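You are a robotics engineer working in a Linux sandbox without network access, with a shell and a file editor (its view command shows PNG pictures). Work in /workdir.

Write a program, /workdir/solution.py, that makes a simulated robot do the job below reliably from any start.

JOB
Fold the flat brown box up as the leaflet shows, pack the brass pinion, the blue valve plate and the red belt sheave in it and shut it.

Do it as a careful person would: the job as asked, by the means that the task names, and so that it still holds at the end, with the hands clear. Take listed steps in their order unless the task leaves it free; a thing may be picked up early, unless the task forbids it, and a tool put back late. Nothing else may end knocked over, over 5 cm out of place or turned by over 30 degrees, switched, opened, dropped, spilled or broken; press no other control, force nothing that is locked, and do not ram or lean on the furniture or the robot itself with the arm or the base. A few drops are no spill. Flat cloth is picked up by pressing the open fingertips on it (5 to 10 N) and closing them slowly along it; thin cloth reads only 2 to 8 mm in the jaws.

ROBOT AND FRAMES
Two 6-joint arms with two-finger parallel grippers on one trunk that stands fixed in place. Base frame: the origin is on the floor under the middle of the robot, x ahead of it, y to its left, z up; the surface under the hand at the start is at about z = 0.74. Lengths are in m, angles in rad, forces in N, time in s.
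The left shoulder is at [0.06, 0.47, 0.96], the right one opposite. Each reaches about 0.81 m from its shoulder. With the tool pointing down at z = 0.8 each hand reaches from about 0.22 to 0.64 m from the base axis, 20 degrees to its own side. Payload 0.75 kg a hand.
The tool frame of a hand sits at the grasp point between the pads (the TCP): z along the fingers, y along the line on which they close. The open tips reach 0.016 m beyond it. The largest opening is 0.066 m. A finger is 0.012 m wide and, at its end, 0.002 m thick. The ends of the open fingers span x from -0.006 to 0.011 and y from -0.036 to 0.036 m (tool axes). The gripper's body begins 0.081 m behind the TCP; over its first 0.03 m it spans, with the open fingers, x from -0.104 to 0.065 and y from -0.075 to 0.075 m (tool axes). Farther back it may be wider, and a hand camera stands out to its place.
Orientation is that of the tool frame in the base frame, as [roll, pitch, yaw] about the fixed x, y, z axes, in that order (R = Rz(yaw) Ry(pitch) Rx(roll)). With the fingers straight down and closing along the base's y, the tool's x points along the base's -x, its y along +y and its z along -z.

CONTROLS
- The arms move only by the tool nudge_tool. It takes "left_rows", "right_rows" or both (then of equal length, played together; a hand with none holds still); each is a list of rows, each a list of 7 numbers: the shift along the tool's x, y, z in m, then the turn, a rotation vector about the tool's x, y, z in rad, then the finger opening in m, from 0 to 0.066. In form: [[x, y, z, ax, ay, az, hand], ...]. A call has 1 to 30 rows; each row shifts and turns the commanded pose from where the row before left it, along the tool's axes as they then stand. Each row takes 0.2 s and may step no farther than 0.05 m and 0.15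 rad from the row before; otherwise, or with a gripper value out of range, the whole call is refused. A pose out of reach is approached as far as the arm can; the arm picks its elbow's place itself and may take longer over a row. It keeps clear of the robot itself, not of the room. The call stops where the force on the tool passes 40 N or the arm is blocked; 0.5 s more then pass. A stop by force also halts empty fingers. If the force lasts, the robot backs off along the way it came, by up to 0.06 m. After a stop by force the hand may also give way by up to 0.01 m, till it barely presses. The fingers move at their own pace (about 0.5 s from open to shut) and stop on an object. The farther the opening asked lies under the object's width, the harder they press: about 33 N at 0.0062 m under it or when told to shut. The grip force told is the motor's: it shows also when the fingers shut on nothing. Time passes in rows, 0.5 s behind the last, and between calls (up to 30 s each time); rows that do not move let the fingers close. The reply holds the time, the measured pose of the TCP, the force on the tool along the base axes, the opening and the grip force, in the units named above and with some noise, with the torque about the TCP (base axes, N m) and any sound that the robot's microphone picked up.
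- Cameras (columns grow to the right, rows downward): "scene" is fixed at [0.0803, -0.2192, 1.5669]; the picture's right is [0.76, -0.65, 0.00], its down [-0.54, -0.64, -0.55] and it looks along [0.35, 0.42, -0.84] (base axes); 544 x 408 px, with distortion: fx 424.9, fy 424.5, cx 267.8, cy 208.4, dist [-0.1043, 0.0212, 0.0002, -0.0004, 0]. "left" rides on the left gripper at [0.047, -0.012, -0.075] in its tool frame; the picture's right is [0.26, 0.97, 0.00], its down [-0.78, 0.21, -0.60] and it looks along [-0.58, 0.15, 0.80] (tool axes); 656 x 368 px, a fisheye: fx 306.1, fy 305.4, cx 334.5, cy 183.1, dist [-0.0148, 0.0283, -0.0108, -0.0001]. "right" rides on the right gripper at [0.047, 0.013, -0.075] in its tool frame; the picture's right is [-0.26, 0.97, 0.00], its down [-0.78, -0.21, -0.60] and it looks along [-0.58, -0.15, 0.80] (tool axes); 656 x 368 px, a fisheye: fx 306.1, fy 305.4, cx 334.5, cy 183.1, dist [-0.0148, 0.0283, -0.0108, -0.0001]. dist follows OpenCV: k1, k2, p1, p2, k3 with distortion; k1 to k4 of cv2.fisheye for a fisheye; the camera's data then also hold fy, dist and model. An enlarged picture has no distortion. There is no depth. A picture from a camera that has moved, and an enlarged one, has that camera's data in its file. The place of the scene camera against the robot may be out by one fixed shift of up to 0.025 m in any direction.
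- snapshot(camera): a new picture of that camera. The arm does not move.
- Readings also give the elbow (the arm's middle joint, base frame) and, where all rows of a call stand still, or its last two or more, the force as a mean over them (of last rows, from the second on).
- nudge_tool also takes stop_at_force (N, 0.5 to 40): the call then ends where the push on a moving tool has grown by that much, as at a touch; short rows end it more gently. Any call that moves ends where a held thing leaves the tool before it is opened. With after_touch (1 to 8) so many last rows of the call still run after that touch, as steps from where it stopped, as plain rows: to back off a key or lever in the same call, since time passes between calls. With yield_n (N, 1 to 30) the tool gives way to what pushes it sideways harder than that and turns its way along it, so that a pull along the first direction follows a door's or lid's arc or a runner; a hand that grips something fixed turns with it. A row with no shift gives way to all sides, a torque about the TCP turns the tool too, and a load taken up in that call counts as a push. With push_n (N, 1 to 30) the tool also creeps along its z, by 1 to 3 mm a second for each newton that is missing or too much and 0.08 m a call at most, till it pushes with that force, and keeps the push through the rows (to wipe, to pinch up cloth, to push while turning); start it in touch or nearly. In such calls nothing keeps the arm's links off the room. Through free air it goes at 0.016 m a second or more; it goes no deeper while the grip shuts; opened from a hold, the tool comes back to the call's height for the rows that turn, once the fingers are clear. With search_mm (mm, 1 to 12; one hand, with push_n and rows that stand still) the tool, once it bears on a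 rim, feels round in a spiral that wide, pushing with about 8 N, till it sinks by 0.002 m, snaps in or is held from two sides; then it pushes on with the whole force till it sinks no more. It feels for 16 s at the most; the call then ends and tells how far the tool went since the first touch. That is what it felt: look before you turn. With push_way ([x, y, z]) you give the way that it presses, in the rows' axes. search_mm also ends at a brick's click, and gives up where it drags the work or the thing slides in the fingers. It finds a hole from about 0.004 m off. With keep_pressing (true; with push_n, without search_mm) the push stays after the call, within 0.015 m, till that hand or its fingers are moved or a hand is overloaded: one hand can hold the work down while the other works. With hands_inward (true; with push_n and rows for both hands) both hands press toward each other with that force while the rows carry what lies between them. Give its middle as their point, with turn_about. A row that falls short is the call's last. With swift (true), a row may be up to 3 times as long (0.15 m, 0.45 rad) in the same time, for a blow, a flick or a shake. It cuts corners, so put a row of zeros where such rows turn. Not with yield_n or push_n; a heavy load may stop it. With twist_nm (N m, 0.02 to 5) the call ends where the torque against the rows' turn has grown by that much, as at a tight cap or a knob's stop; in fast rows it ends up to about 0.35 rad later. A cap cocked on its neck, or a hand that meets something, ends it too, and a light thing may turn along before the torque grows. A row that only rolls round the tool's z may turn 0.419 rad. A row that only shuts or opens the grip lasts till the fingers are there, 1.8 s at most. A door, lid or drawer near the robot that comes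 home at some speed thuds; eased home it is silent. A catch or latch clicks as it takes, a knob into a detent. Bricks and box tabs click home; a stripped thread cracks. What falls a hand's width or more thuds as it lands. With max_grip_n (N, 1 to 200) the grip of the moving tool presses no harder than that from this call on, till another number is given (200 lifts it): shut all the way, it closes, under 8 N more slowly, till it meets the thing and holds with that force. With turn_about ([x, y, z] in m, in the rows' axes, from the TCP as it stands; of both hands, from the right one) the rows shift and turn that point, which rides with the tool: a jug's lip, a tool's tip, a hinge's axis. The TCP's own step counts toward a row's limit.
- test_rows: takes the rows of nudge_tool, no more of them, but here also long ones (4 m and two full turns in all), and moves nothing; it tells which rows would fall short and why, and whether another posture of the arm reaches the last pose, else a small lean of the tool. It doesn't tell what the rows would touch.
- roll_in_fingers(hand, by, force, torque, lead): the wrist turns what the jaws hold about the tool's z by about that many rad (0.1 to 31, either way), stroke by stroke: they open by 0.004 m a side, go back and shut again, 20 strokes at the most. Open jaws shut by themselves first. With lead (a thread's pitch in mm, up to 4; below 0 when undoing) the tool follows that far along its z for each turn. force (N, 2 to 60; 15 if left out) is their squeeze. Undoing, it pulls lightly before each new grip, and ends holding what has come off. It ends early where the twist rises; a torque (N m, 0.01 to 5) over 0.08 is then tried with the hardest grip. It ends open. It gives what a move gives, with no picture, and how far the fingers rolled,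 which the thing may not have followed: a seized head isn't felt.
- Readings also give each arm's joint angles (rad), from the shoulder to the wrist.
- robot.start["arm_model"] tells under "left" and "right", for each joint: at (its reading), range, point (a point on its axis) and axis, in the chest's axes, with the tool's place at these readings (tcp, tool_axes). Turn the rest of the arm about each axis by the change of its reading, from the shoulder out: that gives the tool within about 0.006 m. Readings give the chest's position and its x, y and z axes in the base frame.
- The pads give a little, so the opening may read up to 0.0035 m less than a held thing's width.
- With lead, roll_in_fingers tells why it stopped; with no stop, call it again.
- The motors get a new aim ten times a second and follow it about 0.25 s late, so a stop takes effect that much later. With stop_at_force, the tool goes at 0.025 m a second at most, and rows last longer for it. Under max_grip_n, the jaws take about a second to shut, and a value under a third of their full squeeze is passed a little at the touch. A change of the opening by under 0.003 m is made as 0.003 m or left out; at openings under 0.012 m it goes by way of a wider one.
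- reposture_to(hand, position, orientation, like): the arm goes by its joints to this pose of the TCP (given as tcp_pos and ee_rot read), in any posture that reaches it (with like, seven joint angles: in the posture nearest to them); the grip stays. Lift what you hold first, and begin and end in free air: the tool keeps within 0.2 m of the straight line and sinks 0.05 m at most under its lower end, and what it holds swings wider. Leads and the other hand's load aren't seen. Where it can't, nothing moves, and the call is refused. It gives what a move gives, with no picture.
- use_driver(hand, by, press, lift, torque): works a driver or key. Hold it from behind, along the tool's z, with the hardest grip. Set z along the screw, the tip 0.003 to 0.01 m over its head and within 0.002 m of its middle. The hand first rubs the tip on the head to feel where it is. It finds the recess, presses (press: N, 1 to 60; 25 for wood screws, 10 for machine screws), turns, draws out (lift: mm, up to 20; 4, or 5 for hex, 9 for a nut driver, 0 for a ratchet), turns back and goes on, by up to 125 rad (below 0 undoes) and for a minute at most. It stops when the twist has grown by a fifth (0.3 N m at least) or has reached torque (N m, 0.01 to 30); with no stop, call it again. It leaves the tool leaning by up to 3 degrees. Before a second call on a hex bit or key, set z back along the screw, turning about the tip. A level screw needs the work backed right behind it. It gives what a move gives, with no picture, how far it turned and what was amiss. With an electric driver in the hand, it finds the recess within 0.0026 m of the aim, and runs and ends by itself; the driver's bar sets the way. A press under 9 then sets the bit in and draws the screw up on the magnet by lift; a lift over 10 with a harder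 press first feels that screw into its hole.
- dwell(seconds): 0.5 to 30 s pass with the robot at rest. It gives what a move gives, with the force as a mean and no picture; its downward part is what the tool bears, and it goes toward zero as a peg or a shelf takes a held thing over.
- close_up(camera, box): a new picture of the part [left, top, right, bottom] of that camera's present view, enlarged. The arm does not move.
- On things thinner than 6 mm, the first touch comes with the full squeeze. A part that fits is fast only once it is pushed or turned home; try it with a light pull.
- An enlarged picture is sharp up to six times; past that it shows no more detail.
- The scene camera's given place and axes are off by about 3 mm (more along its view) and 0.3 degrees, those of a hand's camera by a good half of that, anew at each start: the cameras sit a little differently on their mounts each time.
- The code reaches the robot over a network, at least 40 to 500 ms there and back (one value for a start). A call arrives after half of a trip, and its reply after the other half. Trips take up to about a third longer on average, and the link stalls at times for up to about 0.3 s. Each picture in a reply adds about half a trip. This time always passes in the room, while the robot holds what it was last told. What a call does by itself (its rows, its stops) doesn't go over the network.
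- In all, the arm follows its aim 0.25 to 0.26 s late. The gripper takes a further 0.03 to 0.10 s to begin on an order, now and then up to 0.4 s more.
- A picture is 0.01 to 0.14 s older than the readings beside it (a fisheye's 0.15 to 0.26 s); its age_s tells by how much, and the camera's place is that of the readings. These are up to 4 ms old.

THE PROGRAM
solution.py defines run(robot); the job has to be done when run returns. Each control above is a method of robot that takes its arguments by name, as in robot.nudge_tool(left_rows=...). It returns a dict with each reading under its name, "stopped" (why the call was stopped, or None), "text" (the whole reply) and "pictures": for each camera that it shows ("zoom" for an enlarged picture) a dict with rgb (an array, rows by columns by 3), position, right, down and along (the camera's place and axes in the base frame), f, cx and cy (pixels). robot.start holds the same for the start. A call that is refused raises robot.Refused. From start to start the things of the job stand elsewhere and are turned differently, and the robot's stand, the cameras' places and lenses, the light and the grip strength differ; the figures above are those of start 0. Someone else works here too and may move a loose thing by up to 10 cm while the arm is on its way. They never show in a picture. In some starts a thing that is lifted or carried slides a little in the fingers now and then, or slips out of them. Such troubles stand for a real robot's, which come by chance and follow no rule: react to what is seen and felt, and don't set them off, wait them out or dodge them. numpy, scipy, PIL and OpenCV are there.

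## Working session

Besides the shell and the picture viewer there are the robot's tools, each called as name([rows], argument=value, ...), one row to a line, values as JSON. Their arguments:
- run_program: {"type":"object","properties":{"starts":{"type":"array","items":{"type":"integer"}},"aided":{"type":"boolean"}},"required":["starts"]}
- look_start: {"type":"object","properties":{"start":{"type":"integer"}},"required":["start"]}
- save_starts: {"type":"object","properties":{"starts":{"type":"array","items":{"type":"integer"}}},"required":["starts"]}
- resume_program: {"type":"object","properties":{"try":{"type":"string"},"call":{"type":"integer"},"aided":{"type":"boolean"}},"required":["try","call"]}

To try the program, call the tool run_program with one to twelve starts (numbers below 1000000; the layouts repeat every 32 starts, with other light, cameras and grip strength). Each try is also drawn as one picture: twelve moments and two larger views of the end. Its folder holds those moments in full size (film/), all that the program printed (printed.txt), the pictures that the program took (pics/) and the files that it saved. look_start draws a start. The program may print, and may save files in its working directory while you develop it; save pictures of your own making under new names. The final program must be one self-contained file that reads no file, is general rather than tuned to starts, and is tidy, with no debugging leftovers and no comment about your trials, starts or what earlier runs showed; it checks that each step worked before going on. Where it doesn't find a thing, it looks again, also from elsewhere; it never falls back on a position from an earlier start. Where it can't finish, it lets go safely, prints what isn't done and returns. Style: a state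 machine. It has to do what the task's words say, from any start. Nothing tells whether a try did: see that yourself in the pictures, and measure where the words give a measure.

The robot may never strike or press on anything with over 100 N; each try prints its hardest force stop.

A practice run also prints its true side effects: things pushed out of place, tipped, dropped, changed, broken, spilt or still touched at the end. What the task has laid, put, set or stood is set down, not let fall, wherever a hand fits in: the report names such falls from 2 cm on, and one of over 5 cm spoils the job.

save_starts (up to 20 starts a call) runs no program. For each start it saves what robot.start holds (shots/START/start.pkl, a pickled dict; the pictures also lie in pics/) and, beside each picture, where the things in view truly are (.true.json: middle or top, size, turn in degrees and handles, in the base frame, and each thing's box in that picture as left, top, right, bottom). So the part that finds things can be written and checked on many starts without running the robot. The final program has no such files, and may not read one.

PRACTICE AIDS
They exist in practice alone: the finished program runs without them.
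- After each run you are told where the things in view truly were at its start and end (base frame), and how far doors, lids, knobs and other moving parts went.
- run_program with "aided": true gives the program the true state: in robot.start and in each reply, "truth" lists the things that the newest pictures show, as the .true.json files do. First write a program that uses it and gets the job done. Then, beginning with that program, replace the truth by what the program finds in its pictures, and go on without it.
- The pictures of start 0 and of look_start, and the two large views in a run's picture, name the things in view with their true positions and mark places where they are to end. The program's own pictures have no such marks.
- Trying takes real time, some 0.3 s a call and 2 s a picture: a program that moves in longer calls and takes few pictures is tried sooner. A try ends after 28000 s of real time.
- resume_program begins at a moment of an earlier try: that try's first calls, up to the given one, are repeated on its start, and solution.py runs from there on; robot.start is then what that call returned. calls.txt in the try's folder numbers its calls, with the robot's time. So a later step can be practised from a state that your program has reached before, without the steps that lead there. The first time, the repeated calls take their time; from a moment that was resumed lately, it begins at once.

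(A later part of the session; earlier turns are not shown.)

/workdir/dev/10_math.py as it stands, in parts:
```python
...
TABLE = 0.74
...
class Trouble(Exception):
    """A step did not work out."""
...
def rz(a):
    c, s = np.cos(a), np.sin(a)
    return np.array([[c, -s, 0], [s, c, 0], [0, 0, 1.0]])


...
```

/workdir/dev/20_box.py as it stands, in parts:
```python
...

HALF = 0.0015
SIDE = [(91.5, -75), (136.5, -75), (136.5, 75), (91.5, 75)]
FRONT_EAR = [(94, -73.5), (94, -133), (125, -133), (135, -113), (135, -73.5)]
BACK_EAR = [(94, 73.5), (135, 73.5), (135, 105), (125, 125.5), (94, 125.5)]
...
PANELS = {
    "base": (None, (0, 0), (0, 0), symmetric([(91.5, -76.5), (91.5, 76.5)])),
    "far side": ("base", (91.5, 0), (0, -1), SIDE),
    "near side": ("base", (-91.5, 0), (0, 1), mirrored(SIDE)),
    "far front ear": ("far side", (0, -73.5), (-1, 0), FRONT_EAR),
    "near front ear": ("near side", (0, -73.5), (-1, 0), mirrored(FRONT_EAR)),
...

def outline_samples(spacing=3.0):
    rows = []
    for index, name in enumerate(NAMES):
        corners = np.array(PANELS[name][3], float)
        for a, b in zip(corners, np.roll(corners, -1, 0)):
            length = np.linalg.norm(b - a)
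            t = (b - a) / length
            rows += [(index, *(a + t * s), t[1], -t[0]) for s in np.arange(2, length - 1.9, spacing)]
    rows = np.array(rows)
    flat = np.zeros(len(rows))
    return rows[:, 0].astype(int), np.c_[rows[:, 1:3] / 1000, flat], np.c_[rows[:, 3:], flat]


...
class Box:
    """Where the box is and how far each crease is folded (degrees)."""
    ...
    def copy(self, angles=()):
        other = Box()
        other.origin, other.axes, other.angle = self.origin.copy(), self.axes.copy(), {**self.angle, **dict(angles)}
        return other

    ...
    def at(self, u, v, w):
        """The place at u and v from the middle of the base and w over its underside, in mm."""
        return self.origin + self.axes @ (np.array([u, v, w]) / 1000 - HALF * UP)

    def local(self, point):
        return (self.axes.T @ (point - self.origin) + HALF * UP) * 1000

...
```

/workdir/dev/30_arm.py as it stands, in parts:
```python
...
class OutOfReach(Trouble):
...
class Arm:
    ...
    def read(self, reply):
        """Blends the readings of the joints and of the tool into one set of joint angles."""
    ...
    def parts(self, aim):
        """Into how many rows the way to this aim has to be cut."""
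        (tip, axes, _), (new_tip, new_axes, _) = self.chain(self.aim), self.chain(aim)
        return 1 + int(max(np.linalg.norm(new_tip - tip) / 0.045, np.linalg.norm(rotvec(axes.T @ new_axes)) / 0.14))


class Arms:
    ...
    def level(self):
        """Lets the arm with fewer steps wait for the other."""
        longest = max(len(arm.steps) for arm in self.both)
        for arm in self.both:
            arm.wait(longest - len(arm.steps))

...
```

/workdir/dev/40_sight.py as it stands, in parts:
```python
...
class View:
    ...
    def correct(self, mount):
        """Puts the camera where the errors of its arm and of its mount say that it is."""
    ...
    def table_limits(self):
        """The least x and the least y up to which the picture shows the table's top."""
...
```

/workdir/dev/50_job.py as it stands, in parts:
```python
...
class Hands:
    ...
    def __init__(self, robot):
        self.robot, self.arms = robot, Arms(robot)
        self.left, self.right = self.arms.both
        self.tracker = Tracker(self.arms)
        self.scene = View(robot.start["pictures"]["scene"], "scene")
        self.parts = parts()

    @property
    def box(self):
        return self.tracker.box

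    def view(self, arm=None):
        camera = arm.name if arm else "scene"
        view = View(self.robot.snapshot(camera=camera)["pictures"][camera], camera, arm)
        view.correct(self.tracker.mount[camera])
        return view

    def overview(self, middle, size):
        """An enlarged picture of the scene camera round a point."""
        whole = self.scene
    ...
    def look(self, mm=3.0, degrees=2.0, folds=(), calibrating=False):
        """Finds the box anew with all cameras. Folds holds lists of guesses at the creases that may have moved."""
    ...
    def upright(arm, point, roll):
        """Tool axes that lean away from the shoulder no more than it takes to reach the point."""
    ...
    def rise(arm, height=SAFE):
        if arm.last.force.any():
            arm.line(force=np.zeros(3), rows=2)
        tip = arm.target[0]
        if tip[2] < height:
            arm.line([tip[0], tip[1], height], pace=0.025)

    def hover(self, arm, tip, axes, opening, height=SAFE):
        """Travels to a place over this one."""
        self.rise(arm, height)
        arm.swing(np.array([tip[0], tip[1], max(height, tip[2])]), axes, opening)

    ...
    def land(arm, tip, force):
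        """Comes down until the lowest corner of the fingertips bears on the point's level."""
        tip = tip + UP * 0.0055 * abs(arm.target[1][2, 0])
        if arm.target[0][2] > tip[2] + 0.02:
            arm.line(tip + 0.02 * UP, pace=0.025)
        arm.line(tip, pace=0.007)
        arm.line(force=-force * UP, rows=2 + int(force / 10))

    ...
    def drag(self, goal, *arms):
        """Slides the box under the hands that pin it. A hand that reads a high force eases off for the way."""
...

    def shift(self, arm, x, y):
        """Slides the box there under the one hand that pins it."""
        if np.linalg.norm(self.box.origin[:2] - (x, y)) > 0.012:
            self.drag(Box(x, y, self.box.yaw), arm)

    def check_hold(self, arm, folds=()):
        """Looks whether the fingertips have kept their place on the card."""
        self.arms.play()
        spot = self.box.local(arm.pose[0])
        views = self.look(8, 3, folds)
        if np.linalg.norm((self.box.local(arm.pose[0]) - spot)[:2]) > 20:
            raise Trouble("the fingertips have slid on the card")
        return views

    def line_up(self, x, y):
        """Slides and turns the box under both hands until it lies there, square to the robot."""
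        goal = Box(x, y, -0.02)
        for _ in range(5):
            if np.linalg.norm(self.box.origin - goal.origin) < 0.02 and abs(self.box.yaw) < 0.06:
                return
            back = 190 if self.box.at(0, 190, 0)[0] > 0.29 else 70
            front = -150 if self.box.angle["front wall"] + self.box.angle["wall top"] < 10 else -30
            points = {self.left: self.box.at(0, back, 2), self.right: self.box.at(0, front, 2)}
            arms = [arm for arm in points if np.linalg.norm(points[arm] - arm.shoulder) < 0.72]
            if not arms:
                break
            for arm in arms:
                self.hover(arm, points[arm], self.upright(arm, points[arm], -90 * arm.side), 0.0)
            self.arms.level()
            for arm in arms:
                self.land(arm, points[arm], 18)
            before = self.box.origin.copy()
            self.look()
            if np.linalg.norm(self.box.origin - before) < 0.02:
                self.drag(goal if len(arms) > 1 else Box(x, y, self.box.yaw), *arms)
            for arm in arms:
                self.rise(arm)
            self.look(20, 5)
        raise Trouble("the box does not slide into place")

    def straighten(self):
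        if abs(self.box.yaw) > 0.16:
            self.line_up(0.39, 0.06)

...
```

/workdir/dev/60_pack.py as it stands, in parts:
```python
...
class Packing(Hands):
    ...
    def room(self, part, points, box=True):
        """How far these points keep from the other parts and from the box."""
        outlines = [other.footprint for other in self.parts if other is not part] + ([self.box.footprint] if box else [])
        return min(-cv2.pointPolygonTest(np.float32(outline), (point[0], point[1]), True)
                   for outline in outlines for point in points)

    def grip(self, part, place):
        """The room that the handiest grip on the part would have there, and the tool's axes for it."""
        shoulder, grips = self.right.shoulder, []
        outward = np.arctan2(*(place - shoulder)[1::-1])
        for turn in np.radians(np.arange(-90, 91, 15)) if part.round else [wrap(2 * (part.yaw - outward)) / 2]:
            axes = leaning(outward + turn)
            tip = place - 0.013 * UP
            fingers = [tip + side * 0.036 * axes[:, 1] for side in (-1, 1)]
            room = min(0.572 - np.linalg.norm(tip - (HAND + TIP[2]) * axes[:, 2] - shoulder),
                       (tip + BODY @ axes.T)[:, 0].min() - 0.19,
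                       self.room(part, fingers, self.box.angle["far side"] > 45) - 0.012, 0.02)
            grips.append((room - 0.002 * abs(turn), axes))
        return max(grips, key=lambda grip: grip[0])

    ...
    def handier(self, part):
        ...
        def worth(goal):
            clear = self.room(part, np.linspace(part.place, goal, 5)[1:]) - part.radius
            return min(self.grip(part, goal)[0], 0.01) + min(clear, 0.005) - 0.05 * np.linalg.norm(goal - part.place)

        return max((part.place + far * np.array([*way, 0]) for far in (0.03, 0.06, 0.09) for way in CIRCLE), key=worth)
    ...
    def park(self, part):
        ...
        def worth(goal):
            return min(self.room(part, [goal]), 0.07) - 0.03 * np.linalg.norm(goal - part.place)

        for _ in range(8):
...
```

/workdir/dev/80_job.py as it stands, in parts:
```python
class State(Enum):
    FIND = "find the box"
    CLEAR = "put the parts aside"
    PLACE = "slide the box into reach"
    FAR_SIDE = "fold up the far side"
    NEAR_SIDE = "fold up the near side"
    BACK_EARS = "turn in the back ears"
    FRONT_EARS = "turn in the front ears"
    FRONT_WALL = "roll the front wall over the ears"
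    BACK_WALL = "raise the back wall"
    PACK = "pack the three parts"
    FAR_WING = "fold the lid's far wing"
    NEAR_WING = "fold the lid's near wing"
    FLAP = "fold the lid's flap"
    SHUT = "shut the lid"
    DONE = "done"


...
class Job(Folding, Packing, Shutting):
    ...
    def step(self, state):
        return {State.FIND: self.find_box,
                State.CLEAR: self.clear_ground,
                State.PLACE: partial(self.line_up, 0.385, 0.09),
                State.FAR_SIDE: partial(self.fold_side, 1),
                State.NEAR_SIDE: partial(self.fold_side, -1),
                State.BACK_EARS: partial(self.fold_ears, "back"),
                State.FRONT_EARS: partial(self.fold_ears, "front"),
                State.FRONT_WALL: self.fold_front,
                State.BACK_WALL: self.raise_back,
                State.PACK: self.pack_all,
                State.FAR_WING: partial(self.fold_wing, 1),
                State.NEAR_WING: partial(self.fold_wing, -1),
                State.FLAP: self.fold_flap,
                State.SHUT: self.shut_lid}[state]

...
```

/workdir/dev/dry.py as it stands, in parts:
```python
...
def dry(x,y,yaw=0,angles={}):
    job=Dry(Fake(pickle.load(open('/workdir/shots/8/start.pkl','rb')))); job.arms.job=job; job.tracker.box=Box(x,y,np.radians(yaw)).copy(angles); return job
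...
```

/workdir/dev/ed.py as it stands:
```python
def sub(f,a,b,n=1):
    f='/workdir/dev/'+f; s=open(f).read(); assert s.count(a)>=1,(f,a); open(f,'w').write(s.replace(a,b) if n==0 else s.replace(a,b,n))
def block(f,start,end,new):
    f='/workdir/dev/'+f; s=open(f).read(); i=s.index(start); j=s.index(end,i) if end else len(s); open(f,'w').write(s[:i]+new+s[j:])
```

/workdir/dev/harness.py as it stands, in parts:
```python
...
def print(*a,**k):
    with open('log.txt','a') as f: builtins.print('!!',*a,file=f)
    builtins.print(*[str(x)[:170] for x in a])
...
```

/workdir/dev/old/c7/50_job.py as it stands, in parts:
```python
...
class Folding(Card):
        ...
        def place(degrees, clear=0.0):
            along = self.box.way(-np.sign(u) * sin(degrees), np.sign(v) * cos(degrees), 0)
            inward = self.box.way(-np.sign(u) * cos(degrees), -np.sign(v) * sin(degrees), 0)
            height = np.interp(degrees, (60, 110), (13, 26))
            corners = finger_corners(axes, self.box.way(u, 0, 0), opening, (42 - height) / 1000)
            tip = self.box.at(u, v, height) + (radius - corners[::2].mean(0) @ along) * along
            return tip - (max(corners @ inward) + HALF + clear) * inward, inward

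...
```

View /tmp/m.png

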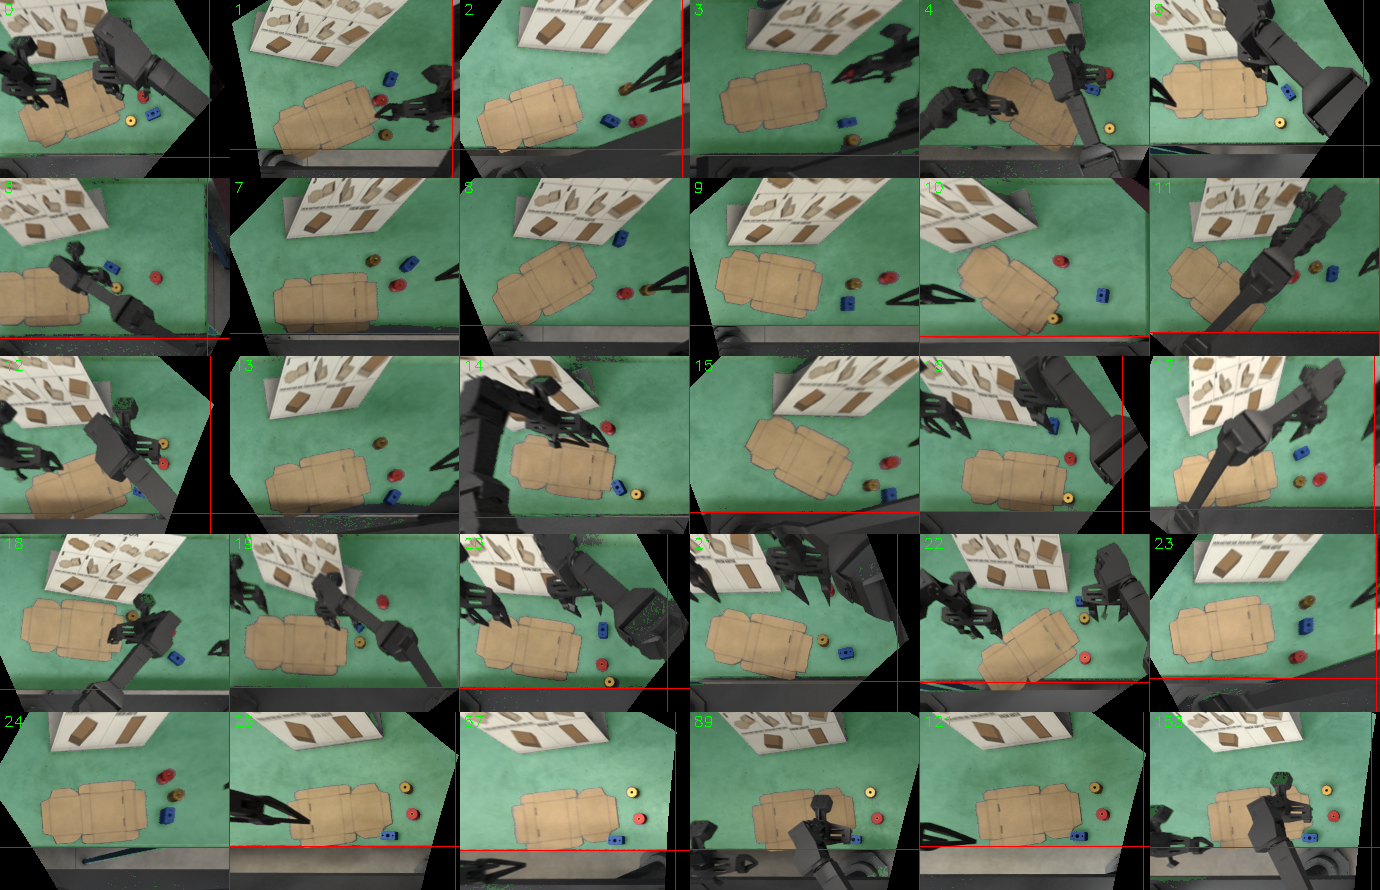

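```bash
cd /workdir; python3 - <<'E'
exec(open('dev/ed.py').read())
sub('20_box.py',"HALF = 0.0015\n","HALF = 0.0015\nMIDDLE = 63\n")
sub('20_box.py','''def outline_samples(''','''def margin(u, v):
    """How far a point of the blank keeps from its cuts and creases, in mm."""
    return max(cv2.pointPolygonTest(np.float32(panel[3]), (u, v), True) for panel in PANELS.values())


def outline_samples(''')
sub('50_job.py',"""        self.parts = parts()
""","""        self.parts = parts()
        self.brink = np.array([0.34, -0.28])  # the table's near and right edge, as far as they have been seen
""")
sub('50_job.py',"""        view.correct(self.tracker.mount[camera])
        return view
""","""        view.correct(self.tracker.mount[camera])
        if not arm:
            self.brink = np.minimum(self.brink, view.table_limits())
        return view
""")
block('50_job.py',"    def shift(self","    def check_hold(self",'''    def site(self, x, y, yaw):
        """A place for the box, moved ahead where the table's edge asks for it."""
        return Box(max(x, self.brink[0] + 0.07), y, yaw)

    def shift(self, arm, x, y):
        """Slides the box there under the one hand that pins it."""
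        goal = self.site(x, y, self.box.yaw)
        if np.linalg.norm(self.box.origin - goal.origin) > 0.012:
            self.drag(goal, arm)

''')
block('50_job.py',"    def line_up(self","    def straighten(self",'''    def stroke(self, goal, left, right):
        """Pins the box at two points and takes it to the goal. Where only one hand reaches, it slides the box unturned."""
        points = {arm: point for arm, point in zip(self.arms.both, (left, right))
                  if np.linalg.norm(point - arm.shoulder) < 0.72}
        if not points:
            raise OutOfReach("the box is out of reach")
        for arm, point in points.items():
            self.hover(arm, point, self.upright(arm, point, -90 * arm.side), 0.0)
        self.arms.level()
        for arm, point in points.items():
            self.land(arm, point, 18)
        before = self.box.origin.copy()
        self.look()
        if np.linalg.norm(self.box.origin - before) < 0.02:
            self.drag(goal if len(points) > 1 else Box(*goal.origin[:2], self.box.yaw), *points)
        for arm in points:
            self.rise(arm)
        self.look(20, 5)

    def turn_round(self):
        """Turns a blank whose lid does not lie to the left about its middle, well short of the leaflet."""
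        hub = np.array([max(0.33, self.brink[0] + 0.1), 0.1, TABLE])

        def spot(way):
            points = [self.box.at(0, MIDDLE, 2) + radius * way for radius in (0.08, 0.09, 0.1, 0.07)]
            return max(points, key=lambda point: min(margin(*self.box.local(point)[:2]), 8))

        for strokes in range(9):
            if abs(self.box.yaw) < (0.3 if strokes else 0.8):
                return
            centred = np.linalg.norm(self.box.at(0, MIDDLE, 0) - hub) < 0.04
            turn = np.clip(-self.box.yaw, -1, 1) * centred
            yaw, spoke = self.box.yaw + turn, rz(-turn / 2)[:, 1]
            self.stroke(Box(*(hub - MIDDLE / 1000 * rz(yaw)[:, 1])[:2], yaw), spot(spoke), spot(-spoke))
        raise Trouble("the blank does not turn")

    def line_up(self, x, y):
        """Slides and turns the box under both hands until it lies there, square to the robot."""
        goal = self.site(x, y, -0.02)

        def spot(outer, inner, least):
            point = self.box.at(0, outer, 2)
            return point if point[0] > max(least, self.brink[0] + 0.025) else self.box.at(0, inner, 2)

        for _ in range(5):
            if np.linalg.norm(self.box.origin - goal.origin) < 0.02 and abs(self.box.yaw) < 0.06:
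                return
            flat = self.box.angle["front wall"] + self.box.angle["wall top"] < 10
            self.stroke(goal, spot(190, 70, 0.29), spot(-150 if flat else -30, -30, 0.26))
        raise Trouble("the box does not slide into place")

''')
sub('60_pack.py','''    def grip(self, part, place):''','''    def footing(self, part, place):
        """How far the part would keep from the table's edges there."""
        return min(place[:2] - self.brink) - part.radius

    def grip(self, part, place):''')
sub('60_pack.py',"""            clear = self.room(part, np.linspace(part.place, goal, 5)[1:]) - part.radius
            return min(self.grip(part, goal)[0], 0.01) + min(clear, 0.005) - 0.05 * np.linalg.norm(goal - part.place)
""","""            clear = min(self.room(part, np.linspace(part.place, goal, 5)[1:]) - part.radius, self.footing(part, goal))
            return min(self.grip(part, goal)[0], 0.01) + min(clear, 0.005) - 0.05 * np.linalg.norm(goal - part.place)
""")
sub('60_pack.py',"""            return min(self.room(part, [goal]), 0.07) - 0.03 * np.linalg.norm(goal - part.place)
""","""            room = min(self.room(part, [goal]), 3 * self.footing(part, goal), 0.07)
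            return room - 0.03 * np.linalg.norm(goal - part.place)
""")
sub('80_job.py','''    PLACE = "slide''','''    TURN = "turn the blank round"
    PLACE = "slide''')
sub('80_job.py','''                State.PLACE: partial''','''                State.TURN: self.turn_round,
                State.PLACE: partial''')
E
grep -n "MIDDLE\b\|margin" dev/[1-8]*.py | grep -v "50_job" | cut -c1-100; grep -n "shift(\|line_up(\|drag(\|0\.39\|0\.40" dev/70_lid.py | cut -c1-140; cat > /tmp/e.py <<'E'
exec(open('/workdir/dev/dry.py').read())
for edge,yaw in ((0.2,-173),(0.3,120)):
    j=dry(0.437,0.119,yaw); j.brink=np.array([edge,-0.5]); j.turn_round(); print(np.round(j.box.origin,3),np.degrees(j.box.yaw))
E
python3 /tmp/e.py | sed 's/body [0-9]* table@[0-9]* //g; s/dq [0-9.]* //g; s/  */ /g' | cut -c1-190
```

```text
dev/20_box.py:6:MIDDLE = 63
dev/20_box.py:49:def margin(u, v):
dev/40_sight.py:178:        margin = 3 * np.linalg.norm(rays, axis=1)[:, None] / view.picture["f"]
dev/40_sight.py:179:        free = (self.box.cast(view.eye, rays + across * margin)[0] < 0) & (rays 
83:        self.tow(0.39, -0.01)
118:        self.tow(0.39 if sign > 0 else 0.435, -0.11)
208:            self.tow(0.39, -0.01)
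stroke/turn_round n= 17 gap=21@5 l: body 88 base@13 q3 1.17 q5 0.99 x 0.37..0.54 q456 [ 0. 1. -1.6] | r: body 82 L@13 q3 0.99 q5 0.97 x 0.36..0.54 q456 [0. 1. 1.6]
drag/stroke n= 15 gap=17@12 l: body 88 base@9 q3 1.34 q5 0.70 x 0.26..0.54 q456 [ 0. 0.7 -1.6] | r: body 82 L@0 q3 1.03 q5 0.97 x 0.26..0.54 q456 [0. 1.1 1.6]
stroke/turn_round n= 6 gap=17@4 l: body 88 base@0 q3 1.88 q5 0.70 x 0.26..0.43 q456 [ 0. 0.9 -1.6] | r: body 88 L@0 q3 0.99 q5 1.12 x 0.26..0.44 q456 [0. 1.3 1.6]
stroke/turn_round n= 12 gap=19@0 l: body 88 base@8 q3 1.73 q5 0.77 x 0.29..0.47 q456 [ 0. 0.8 -1.6] | r: body 88 fBE@8 q3 1.04 q5 1.09 x 0.22..0.40 q456 [0. 1.1 1.6]
drag/stroke n= 12 gap=16@5 l: body 88 base@2 q3 1.76 q5 0.66 x 0.22..0.47 q456 [ 0. 0.7 -1.6] | r: body 84 L@9 q3 1.03 q5 1.01 x 0.22..0.48 q456 [0. 1. 1.6]
stroke/turn_round n= 6 gap=29@0 l: body 88 base@0 q3 1.95 q5 0.66 x 0.22..0.40 q456 [ 0. 0.9 -1.6] | r: body 84 base@0 q3 0.99 q5 1.01 x 0.30..0.48 q456 [0. 1.2 1.6]
stroke/turn_round n= 13 gap=2@1 l: body 88 base@9 q3 1.73 q5 0.77 x 0.26..0.47 q456 [ 0. 0.8 -1.6] | r: body 88 fS@9 q3 1.00 q5 1.13 x 0.22..0.41 q456 [0. 1.1 1.6]
drag/stroke n= 11 gap=11@5 l: body 88 base@0 q3 1.76 q5 0.66 x 0.22..0.47 q456 [ 0. 0.7 -1.6] | r: body 83 base@8 q3 1.02 q5 0.98 x 0.22..0.47 q456 [0. 1. 1.6]
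stroke/turn_round n= 6 gap=21@3 l: body 88 base@0 q3 1.95 q5 0.66 x 0.22..0.40 q456 [ 0. 0.9 -1.6] | r: body 83 base@0 q3 0.99 q5 0.98 x 0.29..0.47 q456 [0. 1.1 1.6]
stroke/turn_round n= 13 gap=5@1 l: body 88 base@9 q3 1.73 q5 0.77 x 0.26..0.47 q456 [ 0. 0.8 -1.6] | r: body 88 base@9 q3 0.99 q5 1.13 x 0.22..0.41 q456 [0. 1.1 1.6]
drag/stroke n= 11 gap=13@5 l: body 88 base@3 q3 1.76 q5 0.66 x 0.22..0.47 q456 [ 0. 0.7 -1.6] | r: body 83 base@8 q3 1.02 q5 0.98 x 0.22..0.47 q456 [0. 1. 1.6]
stroke/turn_round n= 6 gap=21@0 l: body 88 base@0 q3 1.95 q5 0.66 x 0.22..0.40 q456 [ 0. 0.9 -1.6] | r: body 83 base@0 q3 0.99 q5 0.98 x 0.29..0.47 q456 [0. 1.1 1.6]
[0.329 0.037 0.741] -1.1126614607530336
stroke/turn_round n= 16 gap=23@12 l: body 88 fBE@12 q3 1.26 q5 0.76 x 0.27..0.45 q456 [ 0. 0.8 -1.6] | r: body 77 nW@12 q3 0.99 q5 0.89 x 0.34..0.51 q456 [0. 0.9 1.6]
drag/stroke n= 12 gap=20@3 l: body 88 base@2 q3 1.49 q5 0.76 x 0.27..0.53 q456 [ 0. 0.9 -1.6] | r: body 77 nW@0 q3 1.02 q5 0.89 x 0.28..0.51 q456 [0. 1. 1.6]
stroke/turn_round n= 6 gap=32@0 l: body 88 base@0 q3 1.46 q5 0.91 x 0.36..0.53 q456 [ 0. 1.1 -1.6] | r: body 84 nBE@0 q3 0.99 q5 1.00 x 0.28..0.47 q456 [0. 1.2 1.6]
stroke/turn_round n= 13 gap=23@0 l: body 88 BW@9 q3 1.58 q5 0.74 x 0.28..0.45 q456 [ 0. 0.7 -1.6] | r: body 67 nS@9 q3 1.00 q5 0.77 x 0.35..0.52 q456 [0. 0.8 1.6]
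drag/stroke n= 12 gap=38@6 l: body 88 BW@1 q3 1.50 q5 0.74 x 0.28..0.53 q456 [ 0. 0.9 -1.6] | r: body 67 nS@0 q3 1.02 q5 0.77 x 0.28..0.52 q456 [0. 1. 1.6]
stroke/turn_round n= 6 gap=43@5 l: body 88 base@0 q3 1.47 q5 0.91 x 0.37..0.53 q456 [ 0. 1.1 -1.6] | r: body 84 nS@0 q3 0.99 q5 1.00 x 0.28..0.47 q456 [0. 1.2 1.6]
[0.406 0.037 0.741] 5.408440973835345
```

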